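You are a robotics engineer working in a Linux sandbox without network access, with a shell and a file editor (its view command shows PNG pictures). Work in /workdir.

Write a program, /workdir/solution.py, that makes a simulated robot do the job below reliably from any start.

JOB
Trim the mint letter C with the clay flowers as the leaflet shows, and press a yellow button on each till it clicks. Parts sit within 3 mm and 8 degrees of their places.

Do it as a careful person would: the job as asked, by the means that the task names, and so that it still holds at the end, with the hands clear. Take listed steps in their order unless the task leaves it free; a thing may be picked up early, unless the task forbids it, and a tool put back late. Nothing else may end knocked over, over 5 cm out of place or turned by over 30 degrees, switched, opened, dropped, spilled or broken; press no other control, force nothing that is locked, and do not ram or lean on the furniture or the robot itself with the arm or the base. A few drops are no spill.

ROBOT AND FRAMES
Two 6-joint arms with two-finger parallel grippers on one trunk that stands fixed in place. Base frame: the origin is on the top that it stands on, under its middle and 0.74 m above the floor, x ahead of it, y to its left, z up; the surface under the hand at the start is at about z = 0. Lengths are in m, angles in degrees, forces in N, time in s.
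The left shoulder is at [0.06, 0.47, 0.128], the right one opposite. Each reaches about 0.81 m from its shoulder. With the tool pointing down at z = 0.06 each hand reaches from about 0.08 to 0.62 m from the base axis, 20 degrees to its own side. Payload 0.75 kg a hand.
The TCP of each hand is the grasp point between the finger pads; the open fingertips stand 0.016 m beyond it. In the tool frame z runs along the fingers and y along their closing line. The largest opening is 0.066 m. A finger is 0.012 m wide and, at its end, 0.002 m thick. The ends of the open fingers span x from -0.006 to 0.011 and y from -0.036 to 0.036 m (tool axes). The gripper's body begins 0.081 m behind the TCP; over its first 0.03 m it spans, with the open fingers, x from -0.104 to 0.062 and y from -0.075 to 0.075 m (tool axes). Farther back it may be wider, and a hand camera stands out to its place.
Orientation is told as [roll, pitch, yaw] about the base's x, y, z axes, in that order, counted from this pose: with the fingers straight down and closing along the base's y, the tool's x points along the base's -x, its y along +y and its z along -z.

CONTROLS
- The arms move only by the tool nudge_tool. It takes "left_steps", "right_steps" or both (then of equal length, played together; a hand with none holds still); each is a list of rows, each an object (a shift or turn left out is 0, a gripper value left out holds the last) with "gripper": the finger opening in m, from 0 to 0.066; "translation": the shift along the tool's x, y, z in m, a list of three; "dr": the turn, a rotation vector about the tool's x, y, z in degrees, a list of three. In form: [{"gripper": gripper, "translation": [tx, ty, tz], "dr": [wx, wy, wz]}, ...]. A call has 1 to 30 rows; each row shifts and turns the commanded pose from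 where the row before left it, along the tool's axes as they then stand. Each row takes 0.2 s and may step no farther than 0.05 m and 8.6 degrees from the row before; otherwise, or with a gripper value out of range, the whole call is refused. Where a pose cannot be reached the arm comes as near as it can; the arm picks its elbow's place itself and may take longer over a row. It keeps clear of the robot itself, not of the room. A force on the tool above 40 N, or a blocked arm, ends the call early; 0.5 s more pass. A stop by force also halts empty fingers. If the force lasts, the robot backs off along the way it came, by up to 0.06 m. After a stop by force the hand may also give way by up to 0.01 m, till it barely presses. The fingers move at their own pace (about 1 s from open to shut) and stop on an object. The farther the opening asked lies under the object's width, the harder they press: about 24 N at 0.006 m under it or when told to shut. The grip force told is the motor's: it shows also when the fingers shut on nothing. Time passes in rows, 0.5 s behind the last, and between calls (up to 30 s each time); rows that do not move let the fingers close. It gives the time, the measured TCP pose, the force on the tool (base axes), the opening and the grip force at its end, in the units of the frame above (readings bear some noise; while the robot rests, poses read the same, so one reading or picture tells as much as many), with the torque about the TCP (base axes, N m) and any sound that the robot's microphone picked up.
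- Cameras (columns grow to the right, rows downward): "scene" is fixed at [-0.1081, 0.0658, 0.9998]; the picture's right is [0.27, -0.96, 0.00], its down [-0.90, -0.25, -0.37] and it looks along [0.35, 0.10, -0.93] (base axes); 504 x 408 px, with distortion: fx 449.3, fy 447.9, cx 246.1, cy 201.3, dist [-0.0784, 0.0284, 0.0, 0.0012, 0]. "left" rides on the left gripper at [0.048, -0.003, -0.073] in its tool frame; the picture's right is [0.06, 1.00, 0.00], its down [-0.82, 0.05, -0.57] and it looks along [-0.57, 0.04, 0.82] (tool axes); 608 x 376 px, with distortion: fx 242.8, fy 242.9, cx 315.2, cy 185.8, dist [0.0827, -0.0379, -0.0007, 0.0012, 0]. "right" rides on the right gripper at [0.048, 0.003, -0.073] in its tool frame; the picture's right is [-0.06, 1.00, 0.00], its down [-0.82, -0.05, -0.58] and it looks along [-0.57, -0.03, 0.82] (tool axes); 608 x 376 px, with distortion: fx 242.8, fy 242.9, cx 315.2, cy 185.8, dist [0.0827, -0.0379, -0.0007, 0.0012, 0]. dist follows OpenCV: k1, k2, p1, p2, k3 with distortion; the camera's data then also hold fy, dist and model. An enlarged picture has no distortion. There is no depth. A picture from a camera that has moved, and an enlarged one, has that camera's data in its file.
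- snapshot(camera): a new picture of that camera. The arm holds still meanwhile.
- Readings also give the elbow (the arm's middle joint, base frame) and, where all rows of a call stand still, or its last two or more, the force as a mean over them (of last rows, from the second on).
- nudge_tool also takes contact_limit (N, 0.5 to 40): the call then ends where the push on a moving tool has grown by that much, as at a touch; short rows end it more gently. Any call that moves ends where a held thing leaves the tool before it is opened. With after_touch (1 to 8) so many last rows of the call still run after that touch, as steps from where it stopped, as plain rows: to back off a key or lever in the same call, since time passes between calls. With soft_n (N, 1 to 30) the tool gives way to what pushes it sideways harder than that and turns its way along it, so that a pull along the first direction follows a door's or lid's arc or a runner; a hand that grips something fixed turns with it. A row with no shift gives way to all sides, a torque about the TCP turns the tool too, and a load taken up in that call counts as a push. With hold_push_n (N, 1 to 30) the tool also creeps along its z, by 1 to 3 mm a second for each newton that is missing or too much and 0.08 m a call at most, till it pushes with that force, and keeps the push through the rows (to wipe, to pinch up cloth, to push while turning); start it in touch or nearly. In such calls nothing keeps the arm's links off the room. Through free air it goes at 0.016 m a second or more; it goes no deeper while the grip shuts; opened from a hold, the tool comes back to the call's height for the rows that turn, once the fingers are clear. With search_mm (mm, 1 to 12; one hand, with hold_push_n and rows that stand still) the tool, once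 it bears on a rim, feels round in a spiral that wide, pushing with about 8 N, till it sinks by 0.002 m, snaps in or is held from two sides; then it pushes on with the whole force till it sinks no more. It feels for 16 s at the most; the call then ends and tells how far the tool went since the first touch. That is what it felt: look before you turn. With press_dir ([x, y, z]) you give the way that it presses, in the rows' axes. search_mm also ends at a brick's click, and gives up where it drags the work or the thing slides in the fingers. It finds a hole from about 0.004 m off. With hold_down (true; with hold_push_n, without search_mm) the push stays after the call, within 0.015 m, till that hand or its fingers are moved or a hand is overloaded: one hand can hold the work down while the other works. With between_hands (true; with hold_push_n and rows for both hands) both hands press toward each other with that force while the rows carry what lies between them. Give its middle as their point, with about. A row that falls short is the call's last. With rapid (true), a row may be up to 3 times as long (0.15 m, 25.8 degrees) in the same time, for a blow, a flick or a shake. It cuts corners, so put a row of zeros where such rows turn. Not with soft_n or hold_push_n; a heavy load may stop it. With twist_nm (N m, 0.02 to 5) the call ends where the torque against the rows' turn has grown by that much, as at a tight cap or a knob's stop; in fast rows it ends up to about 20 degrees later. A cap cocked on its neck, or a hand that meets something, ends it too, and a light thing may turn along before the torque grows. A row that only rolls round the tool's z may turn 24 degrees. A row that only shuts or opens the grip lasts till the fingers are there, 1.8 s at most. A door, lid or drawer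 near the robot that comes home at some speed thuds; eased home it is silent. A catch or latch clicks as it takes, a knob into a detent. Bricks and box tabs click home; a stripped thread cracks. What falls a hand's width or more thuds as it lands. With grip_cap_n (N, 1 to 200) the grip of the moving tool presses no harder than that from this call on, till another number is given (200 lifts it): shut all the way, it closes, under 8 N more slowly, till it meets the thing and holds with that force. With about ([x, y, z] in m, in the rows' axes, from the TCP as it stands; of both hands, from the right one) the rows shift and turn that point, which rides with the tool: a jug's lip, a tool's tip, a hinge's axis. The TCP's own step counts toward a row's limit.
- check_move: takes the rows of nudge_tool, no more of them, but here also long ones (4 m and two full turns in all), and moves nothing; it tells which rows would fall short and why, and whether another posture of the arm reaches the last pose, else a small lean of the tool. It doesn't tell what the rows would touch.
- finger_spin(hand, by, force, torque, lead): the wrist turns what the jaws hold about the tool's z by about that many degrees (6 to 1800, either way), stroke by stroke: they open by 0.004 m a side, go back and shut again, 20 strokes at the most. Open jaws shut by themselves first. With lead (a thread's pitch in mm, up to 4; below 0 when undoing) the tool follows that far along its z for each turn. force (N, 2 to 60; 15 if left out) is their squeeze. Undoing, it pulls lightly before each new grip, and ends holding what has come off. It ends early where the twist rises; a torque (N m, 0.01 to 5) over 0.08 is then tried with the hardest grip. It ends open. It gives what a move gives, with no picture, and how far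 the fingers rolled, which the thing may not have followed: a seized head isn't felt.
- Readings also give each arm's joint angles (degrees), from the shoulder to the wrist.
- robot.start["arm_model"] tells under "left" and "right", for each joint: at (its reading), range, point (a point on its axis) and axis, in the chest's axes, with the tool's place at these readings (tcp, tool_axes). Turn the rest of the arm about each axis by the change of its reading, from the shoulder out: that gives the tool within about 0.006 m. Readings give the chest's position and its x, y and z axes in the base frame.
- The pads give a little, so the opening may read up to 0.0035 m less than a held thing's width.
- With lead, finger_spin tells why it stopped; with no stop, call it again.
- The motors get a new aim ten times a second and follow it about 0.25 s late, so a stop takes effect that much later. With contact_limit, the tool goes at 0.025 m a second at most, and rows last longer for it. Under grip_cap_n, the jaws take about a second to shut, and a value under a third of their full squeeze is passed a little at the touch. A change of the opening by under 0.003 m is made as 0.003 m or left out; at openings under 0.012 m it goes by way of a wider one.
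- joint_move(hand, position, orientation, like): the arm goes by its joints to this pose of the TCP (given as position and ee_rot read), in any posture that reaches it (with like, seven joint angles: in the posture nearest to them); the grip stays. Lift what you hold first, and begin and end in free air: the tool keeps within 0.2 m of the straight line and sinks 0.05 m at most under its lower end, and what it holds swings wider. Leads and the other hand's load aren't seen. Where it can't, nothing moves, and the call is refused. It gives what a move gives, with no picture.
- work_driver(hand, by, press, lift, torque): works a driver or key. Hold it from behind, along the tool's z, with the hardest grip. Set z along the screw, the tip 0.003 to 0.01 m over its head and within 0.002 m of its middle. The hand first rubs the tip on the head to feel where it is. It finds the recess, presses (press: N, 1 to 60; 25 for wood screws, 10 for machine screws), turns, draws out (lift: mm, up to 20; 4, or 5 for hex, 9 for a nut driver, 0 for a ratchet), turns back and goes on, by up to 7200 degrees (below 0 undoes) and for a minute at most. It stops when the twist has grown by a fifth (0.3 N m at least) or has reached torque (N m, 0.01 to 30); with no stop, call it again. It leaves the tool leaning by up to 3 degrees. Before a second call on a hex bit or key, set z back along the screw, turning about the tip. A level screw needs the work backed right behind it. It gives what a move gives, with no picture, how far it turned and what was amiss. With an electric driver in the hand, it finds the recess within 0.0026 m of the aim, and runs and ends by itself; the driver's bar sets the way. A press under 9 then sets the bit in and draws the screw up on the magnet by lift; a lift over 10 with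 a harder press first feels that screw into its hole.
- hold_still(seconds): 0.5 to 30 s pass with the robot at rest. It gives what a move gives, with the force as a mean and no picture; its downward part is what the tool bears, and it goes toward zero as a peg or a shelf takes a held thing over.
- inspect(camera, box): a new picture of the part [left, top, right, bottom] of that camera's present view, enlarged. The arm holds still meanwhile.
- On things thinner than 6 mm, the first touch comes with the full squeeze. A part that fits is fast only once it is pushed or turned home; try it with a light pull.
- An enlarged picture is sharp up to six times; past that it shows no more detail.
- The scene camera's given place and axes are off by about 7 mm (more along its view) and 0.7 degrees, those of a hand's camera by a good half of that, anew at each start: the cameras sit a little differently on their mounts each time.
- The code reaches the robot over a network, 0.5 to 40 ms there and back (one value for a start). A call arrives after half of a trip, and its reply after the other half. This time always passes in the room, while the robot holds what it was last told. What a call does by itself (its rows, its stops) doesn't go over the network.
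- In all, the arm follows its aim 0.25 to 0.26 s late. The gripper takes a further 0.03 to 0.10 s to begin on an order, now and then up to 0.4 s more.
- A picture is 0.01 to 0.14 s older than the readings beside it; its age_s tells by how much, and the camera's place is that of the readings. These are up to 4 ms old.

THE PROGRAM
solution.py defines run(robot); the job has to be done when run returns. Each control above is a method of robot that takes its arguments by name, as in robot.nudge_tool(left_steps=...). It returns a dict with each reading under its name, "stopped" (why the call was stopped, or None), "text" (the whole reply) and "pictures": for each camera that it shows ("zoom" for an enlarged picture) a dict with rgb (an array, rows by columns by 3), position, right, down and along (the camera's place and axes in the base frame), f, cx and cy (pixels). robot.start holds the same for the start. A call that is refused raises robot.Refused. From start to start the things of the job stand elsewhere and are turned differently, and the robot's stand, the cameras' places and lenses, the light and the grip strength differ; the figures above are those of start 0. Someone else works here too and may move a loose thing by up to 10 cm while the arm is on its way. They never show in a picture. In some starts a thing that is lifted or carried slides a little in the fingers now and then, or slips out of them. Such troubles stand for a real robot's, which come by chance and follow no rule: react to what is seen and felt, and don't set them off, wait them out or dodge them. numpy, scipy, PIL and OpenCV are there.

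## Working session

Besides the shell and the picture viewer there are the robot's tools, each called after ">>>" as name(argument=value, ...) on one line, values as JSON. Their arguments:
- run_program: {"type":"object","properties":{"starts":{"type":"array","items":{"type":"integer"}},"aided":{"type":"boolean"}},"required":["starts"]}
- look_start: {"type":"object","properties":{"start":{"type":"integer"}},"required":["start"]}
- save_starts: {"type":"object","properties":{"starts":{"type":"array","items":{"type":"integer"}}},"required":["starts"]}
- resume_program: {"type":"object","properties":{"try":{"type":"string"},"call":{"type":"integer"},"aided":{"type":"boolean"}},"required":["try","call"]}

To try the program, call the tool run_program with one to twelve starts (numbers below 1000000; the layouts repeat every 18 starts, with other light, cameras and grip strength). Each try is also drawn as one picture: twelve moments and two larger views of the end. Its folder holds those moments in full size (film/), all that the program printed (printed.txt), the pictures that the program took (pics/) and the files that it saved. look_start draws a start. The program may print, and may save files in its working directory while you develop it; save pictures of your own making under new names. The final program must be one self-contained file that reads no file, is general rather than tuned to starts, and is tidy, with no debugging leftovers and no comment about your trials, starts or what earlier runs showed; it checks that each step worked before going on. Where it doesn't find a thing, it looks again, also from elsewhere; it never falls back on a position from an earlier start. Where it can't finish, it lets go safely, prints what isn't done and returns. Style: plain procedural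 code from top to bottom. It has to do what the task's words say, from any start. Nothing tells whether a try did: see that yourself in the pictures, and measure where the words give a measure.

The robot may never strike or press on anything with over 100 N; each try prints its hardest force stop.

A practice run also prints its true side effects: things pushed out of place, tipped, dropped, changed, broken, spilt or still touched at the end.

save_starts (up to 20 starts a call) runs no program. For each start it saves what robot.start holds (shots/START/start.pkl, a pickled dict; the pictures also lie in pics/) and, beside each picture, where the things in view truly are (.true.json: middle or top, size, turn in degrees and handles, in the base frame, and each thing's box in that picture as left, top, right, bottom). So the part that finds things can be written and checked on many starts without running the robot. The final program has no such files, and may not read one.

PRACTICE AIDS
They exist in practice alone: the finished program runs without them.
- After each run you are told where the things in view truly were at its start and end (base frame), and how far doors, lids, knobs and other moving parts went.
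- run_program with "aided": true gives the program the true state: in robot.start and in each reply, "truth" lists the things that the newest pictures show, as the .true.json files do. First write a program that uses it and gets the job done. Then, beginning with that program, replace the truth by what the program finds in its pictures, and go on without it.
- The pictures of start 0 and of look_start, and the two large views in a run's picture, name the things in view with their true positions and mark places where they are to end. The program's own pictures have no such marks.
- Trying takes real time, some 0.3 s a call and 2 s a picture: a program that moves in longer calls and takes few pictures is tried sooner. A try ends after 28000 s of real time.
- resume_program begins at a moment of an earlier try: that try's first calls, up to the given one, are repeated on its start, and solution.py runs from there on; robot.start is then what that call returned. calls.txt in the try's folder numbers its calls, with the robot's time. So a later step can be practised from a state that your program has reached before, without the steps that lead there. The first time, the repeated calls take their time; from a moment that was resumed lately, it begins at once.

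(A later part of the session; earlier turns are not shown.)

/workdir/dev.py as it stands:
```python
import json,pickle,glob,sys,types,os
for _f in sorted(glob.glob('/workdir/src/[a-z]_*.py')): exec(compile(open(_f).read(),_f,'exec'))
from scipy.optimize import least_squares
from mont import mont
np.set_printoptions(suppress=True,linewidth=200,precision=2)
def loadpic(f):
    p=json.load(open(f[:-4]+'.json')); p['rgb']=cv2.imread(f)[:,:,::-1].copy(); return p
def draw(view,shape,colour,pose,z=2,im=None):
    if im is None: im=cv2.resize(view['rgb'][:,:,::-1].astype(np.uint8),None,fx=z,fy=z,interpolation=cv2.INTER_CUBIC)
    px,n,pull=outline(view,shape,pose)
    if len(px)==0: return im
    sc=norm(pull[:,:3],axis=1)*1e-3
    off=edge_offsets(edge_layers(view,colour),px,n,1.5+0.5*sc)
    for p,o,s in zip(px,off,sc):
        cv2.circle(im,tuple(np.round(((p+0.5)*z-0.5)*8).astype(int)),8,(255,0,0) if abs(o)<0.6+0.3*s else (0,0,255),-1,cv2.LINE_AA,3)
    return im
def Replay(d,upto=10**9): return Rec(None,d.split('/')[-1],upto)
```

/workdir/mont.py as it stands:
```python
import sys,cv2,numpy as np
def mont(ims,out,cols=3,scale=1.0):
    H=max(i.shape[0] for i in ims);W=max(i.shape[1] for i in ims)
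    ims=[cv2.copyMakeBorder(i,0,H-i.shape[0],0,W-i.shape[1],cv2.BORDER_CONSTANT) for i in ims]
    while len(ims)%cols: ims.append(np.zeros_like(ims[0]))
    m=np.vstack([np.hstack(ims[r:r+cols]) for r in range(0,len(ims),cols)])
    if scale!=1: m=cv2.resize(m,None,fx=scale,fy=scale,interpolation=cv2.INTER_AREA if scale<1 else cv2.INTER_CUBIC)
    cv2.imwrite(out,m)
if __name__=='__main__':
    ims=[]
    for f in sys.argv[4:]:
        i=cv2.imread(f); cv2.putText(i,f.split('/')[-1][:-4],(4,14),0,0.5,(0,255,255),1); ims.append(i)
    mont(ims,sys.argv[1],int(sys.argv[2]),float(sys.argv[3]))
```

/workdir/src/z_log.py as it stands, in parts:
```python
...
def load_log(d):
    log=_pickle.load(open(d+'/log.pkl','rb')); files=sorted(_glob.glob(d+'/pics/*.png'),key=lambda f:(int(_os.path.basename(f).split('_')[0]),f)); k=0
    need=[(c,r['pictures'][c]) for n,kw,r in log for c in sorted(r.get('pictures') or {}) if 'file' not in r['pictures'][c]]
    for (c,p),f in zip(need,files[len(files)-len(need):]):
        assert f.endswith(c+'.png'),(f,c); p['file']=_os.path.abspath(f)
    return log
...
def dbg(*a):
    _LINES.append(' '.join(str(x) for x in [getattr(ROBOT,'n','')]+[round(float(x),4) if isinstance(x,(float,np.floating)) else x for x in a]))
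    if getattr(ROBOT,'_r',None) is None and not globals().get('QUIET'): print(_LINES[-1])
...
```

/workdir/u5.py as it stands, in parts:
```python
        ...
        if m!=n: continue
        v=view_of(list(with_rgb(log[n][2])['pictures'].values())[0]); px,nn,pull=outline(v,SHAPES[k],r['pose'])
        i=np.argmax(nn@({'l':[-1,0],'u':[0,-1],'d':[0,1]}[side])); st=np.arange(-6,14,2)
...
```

>>> run_program(starts=[5,6,7,8,9,10,11,12,13,14,15,16], aided=true)

```text
start 5: the program ran to its end; ended at 672 s after 585 calls; force stops 0; side effects: none; picture: runs/018_start5/film.png
truly, at the start (base frame, m): pegged cee letter middle [0.249, -0.045, 0.024], turned -80.0 degrees; large clay flower middle [0.316, -0.39, 0.005], turned 72.0 degrees; small clay flower middle [0.084, -0.173, 0.005], turned 50.0 degrees; large clay flower middle [0.318, 0.142, 0.005], turned 71.0 degrees; small clay flower middle [0.192, -0.275, 0.005], turned 0.0 degrees; large clay flower middle [0.424, -0.411, 0.005], turned 3.0 degrees; small clay flower middle [0.196, 0.104, 0.005], turned -40.0 degrees; flower button middle [0.252, 0.092, 0.007], turned -35.0 degrees; flower button middle [0.41, 0.11, 0.007], turned -7.0 degrees; flower button middle [0.327, 0.211, 0.007], turned 63.0 degrees; flower button middle [0.187, -0.208, 0.007], turned 56.0 degrees; flower button middle [0.391, -0.093, 0.007], turned 64.0 degrees; flower button middle [0.094, -0.308, 0.007], turned -41.0 degrees; leaflet middle [0.588, 0.021, 0.133], turned -86.0 degrees
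truly, at the end (base frame, m): pegged cee letter middle [0.248, -0.045, 0.024], turned -78.0 degrees; large clay flower middle [0.31, -0.077, 0.036], turned 11.0 degrees; small clay flower middle [0.315, -0.025, 0.036], turned -19.0 degrees; large clay flower middle [0.268, 0.0, 0.036], turned 101.0 degrees; small clay flower middle [0.213, -0.01, 0.036], turned 71.0 degrees; large clay flower middle [0.18, -0.054, 0.036], turned 162.0 degrees; small clay flower middle [0.205, -0.1, 0.036], turned -80.0 degrees; flower button middle [0.315, -0.026, 0.047], turned 43.0 degrees; flower button middle [0.213, -0.01, 0.047], turned -53.0 degrees; flower button middle [0.267, 0.001, 0.047], turned -149.0 degrees; flower button middle [0.31, -0.078, 0.047], turned -34.0 degrees; flower button middle [0.179, -0.053, 0.047], turned 70.0 degrees; flower button middle [0.205, -0.1, 0.047], turned 105.0 degrees

start 6: the program ran to its end; ended at 726 s after 599 calls; force stops 0; side effects: none; picture: runs/018_start6/film.png
truly, at the start (base frame, m): pegged cee letter middle [0.364, -0.01, 0.024], turned -90.0 degrees; large clay flower middle [0.47, -0.359, 0.005], turned 106.0 degrees; small clay flower middle [0.216, -0.066, 0.005], turned -173.0 degrees; large clay flower middle [0.351, 0.129, 0.005], turned 170.0 degrees; small clay flower middle [0.284, -0.223, 0.005], turned 21.0 degrees; large clay flower middle [0.172, -0.305, 0.005], turned 1.0 degrees; small clay flower middle [0.456, 0.137, 0.005], turned -172.0 degrees; flower button middle [0.394, 0.238, 0.007], turned 177.0 degrees; flower button middle [0.163, 0.164, 0.007], turned 62.0 degrees; flower button middle [0.507, 0.027, 0.007], turned 149.0 degrees; flower button middle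 [0.197, 0.064, 0.007], turned 85.0 degrees; flower button middle [0.415, -0.205, 0.007], turned 125.0 degrees; flower button middle [0.345, -0.176, 0.007], turned 11.0 degrees; leaflet middle [0.641, -0.066, 0.133], turned -88.0 degrees
truly, at the end (base frame, m): pegged cee letter middle [0.365, -0.005, 0.024], turned -88.0 degrees; large clay flower middle [0.42, -0.048, 0.036], turned 61.0 degrees; small clay flower middle [0.434, 0.003, 0.036], turned -178.0 degrees; large clay flower middle [0.39, 0.036, 0.036], turned -118.0 degrees; small clay flower middle [0.336, 0.034, 0.036], turned 63.0 degrees; large clay flower middle [0.296, -0.003, 0.036], turned 152.0 degrees; small clay flower middle [0.313, -0.052, 0.036], turned 153.0 degrees; flower button middle [0.391, 0.037, 0.047], turned -124.0 degrees; flower button middle [0.335, 0.035, 0.047], turned -84.0 degrees; flower button middle [0.295, -0.003, 0.047], turned -146.0 degrees; flower button middle [0.434, 0.003, 0.047], turned 113.0 degrees; flower button middle [0.313, -0.052, 0.047], turned -112.0 degrees; flower button middle [0.42, -0.048, 0.047], turned -82.0 degrees
Mishap: the letter is not where it was seen

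start 7: the program ran to its end; ended at 692 s after 599 calls; force stops 0; side effects: none; picture: runs/018_start7/film.png
truly, at the start (base frame, m): pegged cee letter middle [0.3, -0.041, 0.024], turned -90.0 degrees; large clay flower middle [0.27, -0.197, 0.005], turned -173.0 degrees; small clay flower middle [0.403, -0.202, 0.005], turned -114.0 degrees; large clay flower middle [0.389, 0.291, 0.005], turned -162.0 degrees; small clay flower middle [0.277, -0.341, 0.005], turned -129.0 degrees; large clay flower middle [0.118, -0.138, 0.005], turned 135.0 degrees; small clay flower middle [0.229, 0.082, 0.005], turned 43.0 degrees; flower button middle [0.459, -0.03, 0.007], turned -147.0 degrees; flower button middle [0.106, 0.19, 0.007], turned -120.0 degrees; flower button middle [0.257, 0.136, 0.007], turned 75.0 degrees; flower button middle [0.097, 0.043, 0.007], turned 40.0 degrees; flower button middle [0.302, -0.43, 0.007], turned -31.0 degrees; flower button middle [0.323, -0.27, 0.007], turned -127.0 degrees; leaflet middle [0.589, -0.118, 0.133], turned -91.0 degrees
truly, at the end (base frame, m): pegged cee letter middle [0.298, -0.047, 0.024], turned -88.0 degrees; large clay flower middle [0.353, -0.09, 0.036], turned 63.0 degrees; small clay flower middle [0.367, -0.039, 0.036], turned -88.0 degrees; large clay flower middle [0.325, -0.005, 0.036], turned -59.0 degrees; small clay flower middle [0.269, -0.007, 0.036], turned -59.0 degrees; large clay flower middle [0.229, -0.043, 0.036], turned -119.0 degrees; small clay flower middle [0.246, -0.093, 0.036], turned 152.0 degrees; flower button middle [0.367, -0.039, 0.047], turned 157.0 degrees; flower button middle [0.269, -0.007, 0.047], turned 77.0 degrees; flower button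 middle [0.325, -0.005, 0.047], turned 165.0 degrees; flower button middle [0.229, -0.043, 0.047], turned 144.0 degrees; flower button middle [0.353, -0.09, 0.047], turned -92.0 degrees; flower button middle [0.246, -0.093, 0.047], turned 48.0 degrees
Mishap: the large pink flower was lost from sight

start 8: the program ran to its end; ended at 843 s after 667 calls; force stops 0; side effects: none; picture: runs/018_start8/film.png
truly, at the start (base frame, m): pegged cee letter middle [0.341, -0.069, 0.024], turned -102.0 degrees; large clay flower middle [0.435, -0.25, 0.005], turned 53.0 degrees; small clay flower middle [0.276, 0.151, 0.005], turned 27.0 degrees; large clay flower middle [0.346, 0.298, 0.005], turned -46.0 degrees; small clay flower middle [0.173, -0.162, 0.005], turned -27.0 degrees; large clay flower middle [0.112, -0.052, 0.005], turned -38.0 degrees; small clay flower middle [0.469, 0.147, 0.005], turned -163.0 degrees; flower button middle [0.15, 0.14, 0.007], turned 4.0 degrees; flower button middle [0.347, 0.049, 0.007], turned -112.0 degrees; flower button middle [0.427, 0.221, 0.007], turned -31.0 degrees; flower button middle [0.392, 0.148, 0.007], turned 65.0 degrees; flower button middle [0.089, -0.231, 0.007], turned -165.0 degrees; flower button middle [0.316, -0.228, 0.007], turned 66.0 degrees; leaflet middle [0.63, 0.061, 0.133], turned -84.0 degrees
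truly, at the end (base frame, m): pegged cee letter middle [0.338, -0.067, 0.024], turned -104.0 degrees; large clay flower middle [0.379, -0.123, 0.036], turned -43.0 degrees; small clay flower middle [0.406, -0.079, 0.036], turned 135.0 degrees; large clay flower middle [0.375, -0.035, 0.036], turned 105.0 degrees; small clay flower middle [0.322, -0.021, 0.036], turned -14.0 degrees; large clay flower middle [0.273, -0.045, 0.036], turned 165.0 degrees; small clay flower middle [0.276, -0.097, 0.036], turned 136.0 degrees; flower button middle [0.272, -0.045, 0.047], turned -151.0 degrees; flower button middle [0.407, -0.078, 0.047], turned 147.0 degrees; flower button middle [0.321, -0.021, 0.047], turned 180.0 degrees; flower button middle [0.375, -0.034, 0.047], turned -37.0 degrees; flower button middle [0.276, -0.098, 0.047], turned -49.0 degrees; flower button middle [0.379, -0.123, 0.047], turned -30.0 degrees
Mishap: the letter is not where it was seen

start 9: the program ran to its end; ended at 842 s after 719 calls; force stops 0; side effects: none; picture: runs/018_start9/film.png
truly, at the start (base frame, m): pegged cee letter middle [0.285, -0.106, 0.024], turned -75.0 degrees; large clay flower middle [0.286, -0.329, 0.005], turned 70.0 degrees; small clay flower middle [0.372, 0.126, 0.005], turned -124.0 degrees; large clay flower middle [0.098, 0.131, 0.005], turned 142.0 degrees; small clay flower middle [0.087, -0.104, 0.005], turned 178.0 degrees; large clay flower middle [0.079, -0.217, 0.005], turned 104.0 degrees; flower button middle [0.21, 0.021, 0.007], turned -90.0 degrees; flower button middle [0.202, 0.156, 0.007], turned -134.0 degrees; flower button middle [0.165, -0.236, 0.007], turned 97.0 degrees; flower button middle [-0.032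, -0.214, 0.007], turned 111.0 degrees; flower button middle [0.12, -0.352, 0.007], turned -4.0 degrees; flower button middle [0.381, 0.017, 0.007], turned 50.0 degrees; leaflet middle [0.534, 0.004, 0.133], turned -93.0 degrees
truly, at the end (base frame, m): pegged cee letter middle [0.283, -0.101, 0.024], turned -77.0 degrees; large clay flower middle [0.345, -0.133, 0.036], turned 41.0 degrees; small clay flower middle [0.349, -0.081, 0.036], turned 103.0 degrees; large clay flower middle [0.301, -0.056, 0.036], turned -108.0 degrees; small clay flower middle [0.248, -0.068, 0.036], turned 13.0 degrees; large clay flower middle [0.215, -0.111, 0.036], turned -166.0 degrees; small clay flower middle [0.242, -0.156, 0.036], turned 44.0 degrees; flower button middle [0.247, -0.068, 0.047], turned 118.0 degrees; flower button middle [0.302, -0.055, 0.047], turned 24.0 degrees; flower button middle [0.346, -0.133, 0.047], turned 23.0 degrees; flower button middle [0.215, -0.111, 0.047], turned -169.0 degrees; flower button middle [0.241, -0.157, 0.047], turned 138.0 degrees; flower button middle [0.35, -0.081, 0.047], turned 59.0 degrees

start 10: the program ran to its end; ended at 797 s after 687 calls; force stops 0; side effects: none; picture: runs/018_start10/film.png
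truly, at the start (base frame, m): pegged cee letter middle [0.28, -0.009, 0.024], turned 120.0 degrees; large clay flower middle [0.283, -0.391, 0.005], turned 92.0 degrees; small clay flower middle [0.152, 0.173, 0.005], turned 41.0 degrees; large clay flower middle [0.373, 0.183, 0.005], turned 18.0 degrees; small clay flower middle [0.49, -0.263, 0.005], turned 126.0 degrees; large clay flower middle [0.137, -0.226, 0.005], turned -147.0 degrees; small clay flower middle [0.245, 0.199, 0.005], turned 105.0 degrees; flower button middle [0.228, 0.137, 0.007], turned 21.0 degrees; flower button middle [0.305, 0.167, 0.007], turned 119.0 degrees; flower button middle [0.073, 0.07, 0.007], turned 121.0 degrees; flower button middle [0.064, -0.276, 0.007], turned -46.0 degrees; flower button middle [0.074, -0.061, 0.007], turned -21.0 degrees; flower button middle [0.069, -0.215, 0.007], turned -165.0 degrees; leaflet middle [0.552, 0.022, 0.133], turned -93.0 degrees
truly, at the end (base frame, m): pegged cee letter middle [0.279, -0.006, 0.024], turned 121.0 degrees; large clay flower middle [0.21, 0.006, 0.036], turned -179.0 degrees; small clay flower middle [0.223, -0.046, 0.036], turned 0.0 degrees; large clay flower middle [0.276, -0.054, 0.036], turned -29.0 degrees; small clay flower middle [0.323, -0.027, 0.036], turned 151.0 degrees; large clay flower middle [0.341, 0.025, 0.036], turned -120.0 degrees; small clay flower middle [0.301, 0.06, 0.036], turned -119.0 degrees; flower button middle [0.341, 0.025, 0.047], turned 87.0 degrees; flower button middle [0.301, 0.06, 0.047], turned -113.0 degrees; flower button middle [0.21, 0.005, 0.047], turned -148.0 degrees; flower button middle [0.276, -0.055, 0.047], turned 137.0 degrees; flower button middle [0.324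, -0.026, 0.047], turned -42.0 degrees; flower button middle [0.222, -0.046, 0.047], turned -42.0 degrees
Mishap: the part did not go onto its peg
Mishap: the large white flower was lost from sight
Mishap: no arm reaches the white part and its peg

start 11: the program ran to its end; ended at 759 s after 607 calls; force stops 0; side effects: none; picture: runs/018_start11/film.png
truly, at the start (base frame, m): pegged cee letter middle [0.365, -0.171, 0.024], turned 5.0 degrees; large clay flower middle [0.247, -0.349, 0.005], turned 87.0 degrees; small clay flower middle [0.322, 0.042, 0.005], turned -87.0 degrees; large clay flower middle [0.335, -0.025, 0.005], turned -88.0 degrees; small clay flower middle [0.331, -0.338, 0.005], turned 95.0 degrees; large clay flower middle [0.419, -0.422, 0.005], turned 22.0 degrees; small clay flower middle [0.321, 0.138, 0.005], turned 150.0 degrees; flower button middle [0.208, 0.059, 0.007], turned -68.0 degrees; flower button middle [0.25, -0.149, 0.007], turned 161.0 degrees; flower button middle [0.367, 0.268, 0.007], turned -179.0 degrees; flower button middle [0.217, -0.29, 0.007], turned 74.0 degrees; flower button middle [0.187, -0.076, 0.007], turned -8.0 degrees; flower button middle [0.402, -0.03, 0.007], turned -179.0 degrees; leaflet middle [0.571, -0.043, 0.133], turned -90.0 degrees
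truly, at the end (base frame, m): pegged cee letter middle [0.363, -0.173, 0.024], turned 6.0 degrees; large clay flower middle [0.403, -0.115, 0.036], turned -173.0 degrees; small clay flower middle [0.351, -0.104, 0.036], turned -23.0 degrees; large clay flower middle [0.32, -0.15, 0.036], turned 126.0 degrees; small clay flower middle [0.326, -0.204, 0.036], turned -114.0 degrees; large clay flower middle [0.366, -0.242, 0.036], turned -84.0 degrees; small clay flower middle [0.414, -0.22, 0.036], turned 65.0 degrees; flower button middle [0.351, -0.104, 0.047], turned -44.0 degrees; flower button middle [0.414, -0.221, 0.047], turned 86.0 degrees; flower button middle [0.402, -0.114, 0.047], turned -67.0 degrees; flower button middle [0.366, -0.242, 0.047], turned -60.0 degrees; flower button middle [0.326, -0.205, 0.047], turned 125.0 degrees; flower button middle [0.32, -0.149, 0.047], turned 73.0 degrees

start 12: the program ran to its end; ended at 716 s after 593 calls; force stops 0; side effects: none; picture: runs/018_start12/film.png
truly, at the start (base frame, m): pegged cee letter middle [0.309, -0.029, 0.024], turned 15.0 degrees; large clay flower middle [0.273, -0.248, 0.005], turned 6.0 degrees; small clay flower middle [0.159, 0.255, 0.005], turned 4.0 degrees; large clay flower middle [0.305, 0.311, 0.005], turned 136.0 degrees; small clay flower middle [0.292, -0.316, 0.005], turned 110.0 degrees; large clay flower middle [0.148, -0.157, 0.005], turned -67.0 degrees; small clay flower middle [0.407, 0.233, 0.005], turned -165.0 degrees; flower button middle [0.338, 0.121, 0.007], turned 140.0 degrees; flower button middle [0.126, 0.066, 0.007], turned -72.0 degrees; flower button middle [0.238, 0.122, 0.007], turned 46.0 degrees; flower button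 middle [0.44, 0.022, 0.007], turned 141.0 degrees; flower button middle [0.408, -0.219, 0.007], turned -127.0 degrees; flower button middle [0.053, -0.151, 0.007], turned 67.0 degrees; leaflet middle [0.583, 0.027, 0.133], turned -92.0 degrees
truly, at the end (base frame, m): pegged cee letter middle [0.308, -0.032, 0.024], turned 13.0 degrees; large clay flower middle [0.34, 0.03, 0.036], turned -17.0 degrees; small clay flower middle [0.288, 0.034, 0.036], turned 165.0 degrees; large clay flower middle [0.263, -0.015, 0.036], turned -47.0 degrees; small clay flower middle [0.274, -0.069, 0.036], turned -77.0 degrees; large clay flower middle [0.319, -0.101, 0.036], turned 134.0 degrees; small clay flower middle [0.364, -0.074, 0.036], turned 164.0 degrees; flower button middle [0.34, 0.03, 0.047], turned 168.0 degrees; flower button middle [0.262, -0.014, 0.047], turned 30.0 degrees; flower button middle [0.287, 0.034, 0.047], turned -166.0 degrees; flower button middle [0.275, -0.069, 0.047], turned 119.0 degrees; flower button middle [0.319, -0.101, 0.047], turned -30.0 degrees; flower button middle [0.364, -0.074, 0.047], turned -34.0 degrees

start 13: the program ran to its end; ended at 768 s after 624 calls; force stops 0; side effects: none; picture: runs/018_start13/film.png
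truly, at the start (base frame, m): pegged cee letter middle [0.283, -0.072, 0.024], turned -115.0 degrees; large clay flower middle [0.131, -0.273, 0.005], turned -151.0 degrees; small clay flower middle [0.356, 0.32, 0.005], turned -116.0 degrees; large clay flower middle [0.109, 0.163, 0.005], turned 152.0 degrees; small clay flower middle [0.285, -0.28, 0.005], turned 94.0 degrees; large clay flower middle [0.475, 0.001, 0.005], turned -151.0 degrees; small clay flower middle [0.238, 0.15, 0.005], turned 160.0 degrees; flower button middle [0.493, 0.173, 0.007], turned 20.0 degrees; flower button middle [0.574, 0.204, 0.007], turned 43.0 degrees; flower button middle [0.355, 0.119, 0.007], turned 65.0 degrees; flower button middle [0.506, -0.232, 0.007], turned -88.0 degrees; flower button middle [0.614, -0.304, 0.007], turned 106.0 degrees; flower button middle [0.489, -0.14, 0.007], turned -87.0 degrees; leaflet middle [0.642, -0.044, 0.133], turned -91.0 degrees
truly, at the end (base frame, m): pegged cee letter middle [0.282, -0.07, 0.024], turned -115.0 degrees; large clay flower middle [0.312, -0.133, 0.036], turned 65.0 degrees; small clay flower middle [0.348, -0.094, 0.036], turned -175.0 degrees; large clay flower middle [0.324, -0.045, 0.036], turned -87.0 degrees; small clay flower middle [0.274, -0.021, 0.036], turned 126.0 degrees; large clay flower middle [0.222, -0.036, 0.036], turned -54.0 degrees; small clay flower middle [0.215, -0.089, 0.036], turned -54.0 degrees; flower button middle [0.221, -0.036, 0.047], turned -20.0 degrees; flower button middle [0.274, -0.021, 0.047], turned 20.0 degrees; flower button middle [0.324, -0.045, 0.047], turned 106.0 degrees; flower button middle [0.347, -0.094, 0.047], turned 43.0 degrees; flower button middle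 [0.312, -0.133, 0.047], turned 174.0 degrees; flower button middle [0.214, -0.089, 0.047], turned -141.0 degrees
Mishap: the small pink flower was lost from sight

start 14: the program ran to its end; ended at 994 s after 857 calls; force stops 0; side effects: none; picture: runs/018_start14/film.png
truly, at the start (base frame, m): pegged cee letter middle [0.233, 0.039, 0.024], turned -100.0 degrees; large clay flower middle [0.246, -0.133, 0.005], turned -10.0 degrees; small clay flower middle [0.319, 0.202, 0.005], turned -173.0 degrees; large clay flower middle [0.338, 0.293, 0.005], turned -128.0 degrees; small clay flower middle [0.465, -0.207, 0.005], turned -73.0 degrees; large clay flower middle [0.244, -0.225, 0.005], turned -125.0 degrees; small clay flower middle [0.435, 0.082, 0.005], turned -74.0 degrees; flower button middle [0.227, 0.35, 0.007], turned -84.0 degrees; flower button middle [0.213, 0.249, 0.007], turned 3.0 degrees; flower button middle [0.122, 0.19, 0.007], turned -81.0 degrees; flower button middle [0.379, 0.013, 0.007], turned 166.0 degrees; flower button middle [0.136, -0.097, 0.007], turned -66.0 degrees; flower button middle [0.312, -0.339, 0.007], turned -175.0 degrees; leaflet middle [0.599, 0.051, 0.133], turned -89.0 degrees
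truly, at the end (base frame, m): pegged cee letter middle [0.234, 0.051, 0.024], turned -106.0 degrees; large clay flower middle [0.274, -0.007, 0.036], turned -105.0 degrees; small clay flower middle [0.303, 0.037, 0.036], turned -165.0 degrees; large clay flower middle [0.272, 0.082, 0.036], turned 44.0 degrees; small clay flower middle [0.218, 0.097, 0.036], turned 165.0 degrees; large clay flower middle [0.17, 0.075, 0.036], turned -106.0 degrees; small clay flower middle [0.171, 0.022, 0.036], turned -166.0 degrees; flower button middle [0.219, 0.098, 0.047], turned 40.0 degrees; flower button middle [0.272, 0.083, 0.047], turned 84.0 degrees; flower button middle [0.169, 0.075, 0.047], turned 139.0 degrees; flower button middle [0.303, 0.037, 0.047], turned -122.0 degrees; flower button middle [0.171, 0.022, 0.047], turned -128.0 degrees; flower button middle [0.274, -0.007, 0.047], turned 77.0 degrees
Mishap: the flower did not go down its peg
Mishap: the left arm was stopped: stopped in row 10 (left hand): the held thing left the tool; the commanded pose is now the measured one
Mishap: the small white flower was lost from sight
Mishap: the flower did not go down its peg
Mishap: the flower did not go down its peg

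start 15: the program ran to its end; ended at 911 s after 705 calls; force stops 0; side effects: none; picture: runs/018_start15/film.png
truly, at the start (base frame, m): pegged cee letter middle [0.22, -0.075, 0.024], turned -70.0 degrees; large clay flower middle [0.248, -0.258, 0.005], turned -127.0 degrees; small clay flower middle [0.391, -0.038, 0.005], turned 137.0 degrees; large clay flower middle [0.35, 0.148, 0.005], turned -175.0 degrees; small clay flower middle [0.454, -0.33, 0.005], turned 13.0 degrees; large clay flower middle [0.216, 0.113, 0.005], turned 169.0 degrees; small clay flower middle [0.11, 0.115, 0.005], turned 145.0 degrees; flower button middle [0.33, 0.097, 0.007], turned -87.0 degrees; flower button middle [0.32, 0.213, 0.007], turned 88.0 degrees; flower button middle [0.154, 0.056, 0.007], turned 75.0 degrees; flower button middle [0.32, -0.205, 0.007], turned -86.0 degrees; flower button middle [0.069, -0.204, 0.007], turned -63.0 degrees; flower button middle [0.161, -0.215, 0.007], turned -47.0 degrees; leaflet middle [0.581, 0.042, 0.133], turned -92.0 degrees
truly, at the end (base frame, m): pegged cee letter middle [0.219, -0.078, 0.024], turned -69.0 degrees; large clay flower middle [0.285, -0.1, 0.036], turned 171.0 degrees; small clay flower middle [0.282, -0.048, 0.036], turned 110.0 degrees; large clay flower middle [0.231, -0.03, 0.036], turned 20.0 degrees; small clay flower middle [0.179, -0.049, 0.036], turned 140.0 degrees; large clay flower middle [0.152, -0.097, 0.036], turned 139.0 degrees; small clay flower middle [0.185, -0.138, 0.036], turned -99.0 degrees; flower button middle [0.282, -0.048, 0.047], turned -74.0 degrees; flower button middle [0.231, -0.03, 0.047], turned -138.0 degrees; flower button middle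 [0.179, -0.049, 0.047], turned 118.0 degrees; flower button middle [0.152, -0.097, 0.047], turned 75.0 degrees; flower button middle [0.285, -0.101, 0.047], turned -170.0 degrees; flower button middle [0.185, -0.139, 0.047], turned 98.0 degrees
Mishap: the small white flower was lost from sight

start 16: the program ran to its end; ended at 976 s after 767 calls; force stops 0; side effects: none; picture: runs/018_start16/film.png
truly, at the start (base frame, m): pegged cee letter middle [0.357, 0.055, 0.024], turned 107.0 degrees; large clay flower middle [0.325, -0.227, 0.005], turned 102.0 degrees; small clay flower middle [0.137, -0.105, 0.005], turned -91.0 degrees; large clay flower middle [0.255, 0.213, 0.005], turned -7.0 degrees; small clay flower middle [0.318, -0.082, 0.005], turned 67.0 degrees; large clay flower middle [0.008, -0.125, 0.005], turned 177.0 degrees; small clay flower middle [0.44, 0.294, 0.005], turned 34.0 degrees; flower button middle [0.173, 0.127, 0.007], turned -67.0 degrees; flower button middle [0.121, -0.053, 0.007], turned -170.0 degrees; flower button middle [0.334, 0.204, 0.007], turned 52.0 degrees; flower button middle [0.14, -0.152, 0.007], turned -21.0 degrees; flower button middle [0.22, -0.241, 0.007], turned 2.0 degrees; flower button middle [0.171, -0.282, 0.007], turned 61.0 degrees; leaflet middle [0.59, 0.02, 0.133], turned -90.0 degrees
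truly, at the end (base frame, m): pegged cee letter middle [0.393, 0.111, 0.024], turned 107.0 degrees; large clay flower middle [0.33, 0.138, 0.036], turned -163.0 degrees; small clay flower middle [0.328, 0.086, 0.036], turned 48.0 degrees; large clay flower middle [0.379, 0.065, 0.036], turned -43.0 degrees; small clay flower middle [0.432, 0.08, 0.036], turned 107.0 degrees; large clay flower middle [0.461, 0.127, 0.036], turned -133.0 degrees; small clay flower middle [0.431, 0.17, 0.036], turned 17.0 degrees; flower button middle [0.329, 0.139, 0.047], turned 173.0 degrees; flower button middle [0.461, 0.126, 0.047], turned -57.0 degrees; flower button middle [0.431, 0.17, 0.047], turned 76.0 degrees; flower button middle [0.329, 0.086, 0.047], turned 105.0 degrees; flower button middle [0.432, 0.08, 0.047], turned -118.0 degrees; flower button middle [0.379, 0.064, 0.047], turned -133.0 degrees
Mishap: the letter is not where it was seen
Mishap: the letter is not where it was seen
Mishap: the letter is not where it was seen
Mishap: the flower did not go down its peg
Mishap: the flower did not go down its peg
```

```bash
cd /workdir && python3 summ.py $(for s in 5 6 7 8 9 10 11 12 13 14 15 16; do echo 018_start$s; done) | grep -v -E "^[0-9]+ p[0-9] [a-z]+ [-0-9,]+ [lr] -?[0-9]+ \|\.{1,5}G Mm{0,8}( F8!| F8 F12!)?( s)+$" | cut -c1-260
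```

```text
== 018_start5
== 018_start6
458 p4 bye 507,29 l 32 |...G <<482 the letter is not where it was seen>> Mmmmm F8! s
517 p0 bye 346,-173 r 24 |..G Mm M F8! s
== 018_start7
38 p4 lpi 117,-141 r 0 | <<45 the large pink flower was lost from sight>>
188 p5 spu 227,80 r -16 |......G Mm s
374 p2 bye 258,129 l 24 |....G Mmmmm F8! S(419 1.0  0.4  -0.99  1.81 | -0.13 -0.15  6.74)
== 018_start8
48 p4 lpi 115,-58 r 8 |..Gh Mmm s
277 p1 spi 282,144 l 0 relay |....G
413 p2 bye 393,139 l 32 |...G <<436 the letter is not where it was seen>> Mmm F8! s
462 p4 bye 157,133 l 24 |....G Mmmmmmmmmmm F8! s
526 p1 bye 351,40 l 16 relay |..G
== 018_start9
167 p5 spu 106,302 l 8 relay |..G
294 p1 spi 365,122 l 8 relay |...G
319 p1 spi 290,30 r -16 |..G Mmm Mmm Mmmmmmm s s s s s s s
478 p3 bye 205,16 r 8 |..G Mmmmm Mm F8! s
532 p1 bye 375,13 r -24 |...G Mmmmmm Mmmm F8! s
== 018_start10
84 p2 lpu 370,184 l -24 |..G Mmmmmm Mm Mm <<149 the part did not go onto its peg>> Mmmm s
180 p0 lwh 282,-389 r 8 | <<188 the large white flower was lost from sight>> <<190 no arm reaches the white part and its peg>>
327 p1 spi 151,168 l -16 |...G Mmmmmm S(377 0.95 -1.58  0.33 -0.22 |  1.48  1.72 -1.09) S(380 0.97  1.19 -0.99 -1.72 | -1.42  0.03 -0.64) s s s s s
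401 p5 bye 302,167 l 8 |.....G Mm Mmmm F8! s
551 p3 bye 74,-64 r 24 |..G Mmmmm Mmm F8 F12! s
== 018_start11
172 p5 spu 316,135 l 16 relay |..G
353 p1 bye 361,263 l 16 relay |........G
== 018_start12
387 p0 bye 335,112 l 16 |......G Mmmmm F8! s
513 p5 bye 53,-156 r 16 |...G Mmmmm F8! S(556 1.0  0.16 -0.09  1.62 | -0.29 -0.17 -3.12)
== 018_start13
38 p4 lpi 475,-6 r -24 |......G Mmm s
283 p1 spi 358,314 l 0 relay |..G
305 p1 spi 180,40 r -8 | <<314 the small pink flower was lost from sight>>
== 018_start14
40 p4 lpi 248,-227 r -16 |...G Mmmm <<90 the flower did not go down its peg>> Mmmmm s
121 p2 lpu 337,294 l 0 |..G <<138 the left arm was stopped: stopped in row 10 (left hand): the held thin>>
268 p3 swh 471,-206 r -24 | <<276 the small white flower was lost from sight>>
278 p3 swh 723,364 l -32 |
308 p3 swh 720,373 l 32 |
338 p3 swh 524,-236 r -32 |...G Mmmm <<386 the flower did not go down its peg>> Mm <<412 the flower did not go down its peg>>
696 p5 bye 135,-102 r 16 |..G Mmm Mmmmmmmmmm F8! s
767 p0 bye 316,-341 r 16 |.....G Mmmmm Mm Mmmmmmmm F8 F12! s
== 018_start15
155 p5 spu 108,116 r -16 |......G Mm s
201 p3 swh 461,-327 r 0 | <<211 the small white flower was lost from sight>>
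213 p3 swh -92,110 l 16 |
219 p3 swh 729,355 l -32 |
247 p3 swh 725,358 l -32 |
274 p3 swh 732,356 l -32 |
301 p3 swh 727,361 l -32 |
317 p3 swh 734,489 l -32 |
325 p3 swh 739,550 l 32 |
== 018_start16
39 p4 lpi 7,-126 r 16 relay |....G
68 p4 lpi 190,20 l -16 |..G <<88 the letter is not where it was seen>> Mm s
161 p0 lwh 321,-226 r 8 relay |..G
183 p0 lwh 220,-10 l 8 |..G Mmm <<216 the letter is not where it was seen>> Mmm <<238 the letter is not where it was seen>>
329 p3 swh 317,-81 l -24 |...G Mmm <<373 the flower did not go down its peg>> Mm <<399 the flower did not go down its peg>>
446 p1 spi 137,-106 l 24 |..G Mmm s s s s s S(505 0.96 -0.47 -0.54  2.08 | -0.03  2.15  0.1 ) s
508 p5 bye 309,166^ l 8 |...G Mmm F8! S(545 1.0 -0.14  0.05  1.67 | -0.15 -0.4  -1.14)
654 p3 bye 219,-236 r 8 relay |..G
718 p2 bye 173,-278 r 32 |..G Mmmmmm F8! S(765 1.0 -0.35  0.59  1.72 |  0.09 -0.42 -5.81)
```

```bash
cd /workdir && cat > lg.sh <<'EOF'
#!/bin/bash
# lg.sh RUN from to [extra grep -v pattern]
awk -v a=$2 -v b=$3 '$1>=a && $1<=b' /workdir/runs/$1/dbg.txt | grep -v "fit .* 0.0 0 0.0" | grep -v -E "${4:-^$}" | sed -E 's/ +/ /g; s/\[ /[/g' | cut -c1-120; echo
EOF
chmod +x lg.sh; ./lg.sh 018_start14 68 90 "fit|held"; ./lg.sh 018_start14 364 386 "fit|held"; ./lg.sh 018_start16 352 373 "fit|held"
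```

```text
69 offset [-0.12 0.32 19.85] [-0.32 0.18 0.24]
69 miss 3 [-0.28 -0.33] 3.8
69 steer [-0.28 -1.19 -8.85] [0. 0.94 0. ]
70 short right 4 [0. 0.41 -0.1 0.1 0.03 -0. ] [-1. -7. -2.] 
72 offset [-0.1 -0.75 14.21] [-0.98 0.33 0.23]
72 steer [-0.11 -0.47 -3.21] [0. 0.34 0. ]
73 short right 2 [-0.02 0.24 -0.07 0.13 -0.21 0.02] [-4. -13. -3.] 
75 offset [-0.2 -0.82 12.89] [-1.25 0.34 -0.18]
75 steer [0.1 0.41 -6. ] [0. 0.82 -0.3 ]
76 short right 3 [0.04 0.13 -0.13 0. 0.1 0.17] [1. 9. 1.] 
78 offset [0.13 0.02 7.28] [-1.62 0.43 -0.39]
78 steer [-0.07 -0.01 -6. ] [0. 0.77 -0.21]
79 short right 3 [-0.02 0.33 -0.35 0.07 0.08 -0.02] [1. 2. 0.] 
81 offset [0.13 -0.7 2.45] [-2.14 0.52 -0.38]
81 steer [-0.06 0.35 -1.95] [0. 0.3 -0.15]
82 short right 2 [-0.02 0.29 -0.16 0.04 -0.07 -0.03] [-2. -10. -3.] 
84 offset [-0.1 -0.8 2.28] [-2.24 0.53 -0.56]
84 steer [0.05 0.4 -1.78] [0. 0.29 -0.16]
85 short right 2 [0. 0.25 -0.06 0.04 -0.15 -0.02] [-2. -10. -3.] 
87 offset [-0.01 -0.75 2.37] [-2.38 0.49 -0.63]
87 steer [0. 0.38 -1.87] [0. 0.29 -0.16]
88 short right 2 [0.02 0.21 -0.02 0.02 -0.15 0.1 ] [-1. -7. -2.] 
90 offset [-0.03 -0.78 2.26] [-2.48 0.45 -0.69]
90 MISHAP the flower did not go down its peg

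365 offset [0.77 2.47 22.63] [-0.57 -0.44 0.23]
365 miss 2 [0.43 1.59] 6.6
365 steer [-0.53 -1.84 -2.13] [0. 0. 0.38]
366 short right 2 [0.11 -0.07 0.07 -0.43 -0.23 0.47] [-5. -10. -3.] 
368 offset [-0.12 0.17 19.86] [-0.81 0.15 0.73]
368 miss 3 [-0.34 -0.41] 3.9
368 steer [-0.4 -1.06 -8.86] [0. 0.89 0. ]
369 short right 4 [0.01 -0.02 -0.03 -0.27 0.1 0.58] [-5. -10. -3.] 
371 offset [-0.74 -0.86 11.4 ] [-1.21 0.33 1.45]
371 steer [0.37 0.43 -6. ] [0. 0.8 -0.31]
372 short right 3 [0.11 -0.12 0.61 -0.17 -0.24 0.21] [-2. -2. -1.] 
374 offset [-0.06 -1.13 7.72] [-1.51 0.44 2.26]
374 steer [0.03 0.56 -6. ] [0. 0.81 -0.33]
375 short right 3 [-0. -0.06 0.56 0.14 -0.21 -0.02] [-2. -6. -1.] 
377 offset [-0.02 -1.25 3.97] [-2.07 -0.06 3.33]
377 steer [0.01 0.63 -3.47] [0. 0.51 -0.26]
378 short right 2 [-0.01 0.06 0.45 -0.01 -0.16 -0.06] [0. 0. 0.] 
380 offset [0.15 -1.07 3.55] [-2.05 0.08 4.01]
380 steer [-0.08 0.54 -3.05] [0. 0.44 -0.22]
381 short right 2 [0.02 -0.03 0.56 0.04 -0.33 0.01] [1. 1. 0.] 
383 offset [0.12 -1.03 3.28] [-2.08 -0.08 5.15]
383 steer [-0.06 0.52 -2.78] [0. 0.41 -0.21]
384 short right 2 [-0.03 -0.32 0.94 0.13 -0.28 0.05] [3. 5. 2.] 
386 offset [0.09 -0.76 2.56] [-2.26 -0.41 6.2 ]
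386 MISHAP the flower did not go down its peg

352 offset [0.28 -0.37 24.05] [0.26 0.09 0.68]
352 miss 1 [-0.5 0.53] 8.1
352 steer [0.2 -0.18 -3.55] [0. 0.48 -0.16]
353 short left 2 [0. 0.01 0.01 0.09 0.18 -0.1 ] [6. -8. 1.] 
355 offset [0.93 -0.87 20.88] [0.18 0.11 0.27]
355 miss 2 [0.4 -0.26] 4.9
355 steer [-0.88 1.02 -9.88] [0. 1.06 0. ]
356 short left 4 [0.03 0.01 -0.11 0.04 -0.07 0. ] [-0. -0. -1.] 
358 offset [-0.48 0.67 10.71] [0.81 0.89 0.3 ]
358 steer [0.24 -0.33 -6. ] [0. 0.83 -0.29]
359 short left 3 [-0.04 0.23 -0.28 0.03 0.16 -0.05] [-2. 1. -3.] 
361 offset [-0.87 1.11 5.14] [1.34 1.05 0.22]
361 steer [0.44 -0.56 -4.64] [0. 0.7 -0.31]
362 short left 3 [-0.02 0.25 -0.01 0.13 -0.13 -0.14] [3. -6. 2.] 
364 offset [-0.53 0.42 2.43] [1.35 1.32 0.25]
364 steer [0.27 -0.21 -1.93] [0. 0.3 -0.14]
365 short left 2 [0.02 0.11 0.04 -0.01 0.01 0.02] [-4. 3. -3.] 
367 offset [-0.7 0.58 2.04] [1.36 1.24 0.31]
367 steer [0.35 -0.29 -1.54] [0. 0.26 -0.15]
368 short left 2 [0.05 0.27 -0.16 -0.02 0.01 0.06] [1. -1. 1.] 
370 offset [-0.6 0.86 2.18] [1.37 1.24 0.52]
370 steer [0.3 -0.43 -1.68] [0. 0.29 -0.17]
371 short left 2 [-0.03 0.24 -0.07 0.05 -0.07 -0.15] [-4. 2. -1.] 
373 offset [-0.54 0.71 2.18] [1.37 1.3 0.55]
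373 MISHAP the flower did not go down its peg
```

```bash
cd /workdir && ./lg.sh 018_start6 478 482;./lg.sh 018_start8 432 436; ./lg.sh 018_start16 84 92;  ./lg.sh 018_start16 208 216; ./lg.sh 018_start16 232 238; python3 - <<'EOF'
exec(open('dev.py').read())
ims=[]
for d,ns in (('018_start6',[482]),('018_start8',[436]),('018_start16',[88,213,216,238])):
    log=load_log('runs/'+d)
    for n in ns:
        i=cv2.imread(list(log[n][2]['pictures'].values())[0]['file']); cv2.putText(i,f'{d[9:]} {n}',(4,20),0,0.7,(0,255,255),2); ims.append(i)
        print(d,n,[(o['centre'],o['yaw']) for o in log[n][2]['truth'] if 'letter' in o['name']])
mont(ims,'v/a.png',2,1)
EOF
```

```text
478 short left 9 [-0. -0.08 0.08 -0.46 -0.18 0.51] [0. -1. -1.] 
480 short left 40 [17.09 -37.66 65.04 -48.42 -67.34 -131.14] [-5. 7. -5.] 
481 held 1.0 33 [-0.07 -0.02 -0. ] [0.06 -0.02 0.05] 0 0.0149
482 fit small 1.0 18 1.3
482 fit large 1.0 28 0.5
482 MISHAP the letter is not where it was seen

432 short left 4 [-0.06 -0.02 0.24 -0.25 -0.24 0.11] [-1. 2. -1.] 
434 short left 38 [7.09 -14.27 18.57 11.1 -60.43 109.76] [19. -17. -2.] 
435 held 1.0 33 [-0.06 0.03 -0.09] [0.27 0.15 -0.16] 1 0.015
436 MISHAP the letter is not where it was seen

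84 short left 4 [0.02 -0.56 0.03 -0.09 0.05 -0.04] [1. -3. -3.] 
85 short left 4 [-0.04 -0.18 -0.08 0.1 -0.04 0.01] [0. -3. -0.] 
86 short left 9 [0.05 0.13 -0.06 -0.05 -0.09 0.23] [3. -5. 0.] 
87 held 0.99 79 [-0.06 -0.01 -0.02] [0.06 -0.02 0.01] 0 0.0465
88 MISHAP the letter is not where it was seen
90 short left 3 [-0.02 0.14 -0.33 0.07 0.4 -0.2 ] [9. -10. 2.] 
91 short left 10 [-0.1 0.02 0.19 0.09 -0.3 0.09] [3. -5. 1.] 
92 fit letter 0.99 95 1.4

208 short left 2 [-0.04 0.16 -0.06 -0.06 0.13 0.07] [3. -4. 1.] 
209 held 0.99 79 [0. -0.02 -0.04] [-0.05 -0.15 -0.03] 0 0.0462
210 fit letter 0.97 31 0.4
210 offset [0.24 -1.24 21.26] [0.04 0.33 0.1 ]
210 miss 2 [-0.41 -0.39] 5.3
210 steer [-1.07 1.4 -10.26] [0. 1.4 0. ]
211 short left 4 [-0.06 -0.08 0.03 0.07 0.07 -0.08] [2. -3. -0.] 
212 held 1.0 80 [0.01 -0.01 -0.03] [-0. -0.16 -0.01] 0 0.0462
213 fit letter 0.74 25 0.3
213 offset [-0.79 -0.03 10.51] [1.17 1.17 0.21]
213 steer [0.39 0.02 -6. ] [-0.04 1.01 -0.27]
214 short left 3 [0.03 -0.06 -0.09 0.03 0.08 0.01] [-3. 2. -4.] 
215 held 1.0 80 [0.01 -0.03 -0.04] [0.05 -0.17 -0. ] 0 0.0462
216 fit letter 0.8 24 1.8
216 MISHAP the letter is not where it was seen

232 fit letter 0.94 29 0.9
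232 offset [0.88 -0.59 21.13] [0.41 0.21 0.18]
232 miss 2 [0.24 0.25] 5.1
232 steer [-1.06 1.39 -10.13] [0. 1.39 0. ]
233 short left 4 [-0.03 -0.1 0.04 0.17 0.24 0. ] [4. -3. -1.] 
234 held 1.0 80 [-0.03 -0.04 -0.05] [-0.04 -0.12 -0.03] 0 0.0462
235 fit letter 0.97 28 0.9
235 offset [0.23 0.72 10.73] [1.41 0.88 -0.09]
235 steer [-0.11 -0.36 -6. ] [0.04 1.01 -0.26]
236 short left 3 [-0.05 0.06 0.03 0.04 0.07 -0.05] [0. 0. -0.] 
237 held 1.0 80 [-0.02 -0.03 -0.05] [-0.08 -0.12 -0.03] 0 0.0462
238 fit letter 0.86 24 0.7
238 MISHAP the letter is not where it was seen

018_start6 482 [([0.365, -0.004, 0.024], -86.0)]
018_start8 436 [([0.341, -0.068, 0.024], -102.0)]
018_start16 88 [([0.389, 0.113, 0.024], 106.0)]
018_start16 213 [([0.388, 0.115, 0.024], 106.0)]
018_start16 216 [([0.388, 0.115, 0.024], 106.0)]
018_start16 238 [([0.389, 0.115, 0.024], 106.0)]
```

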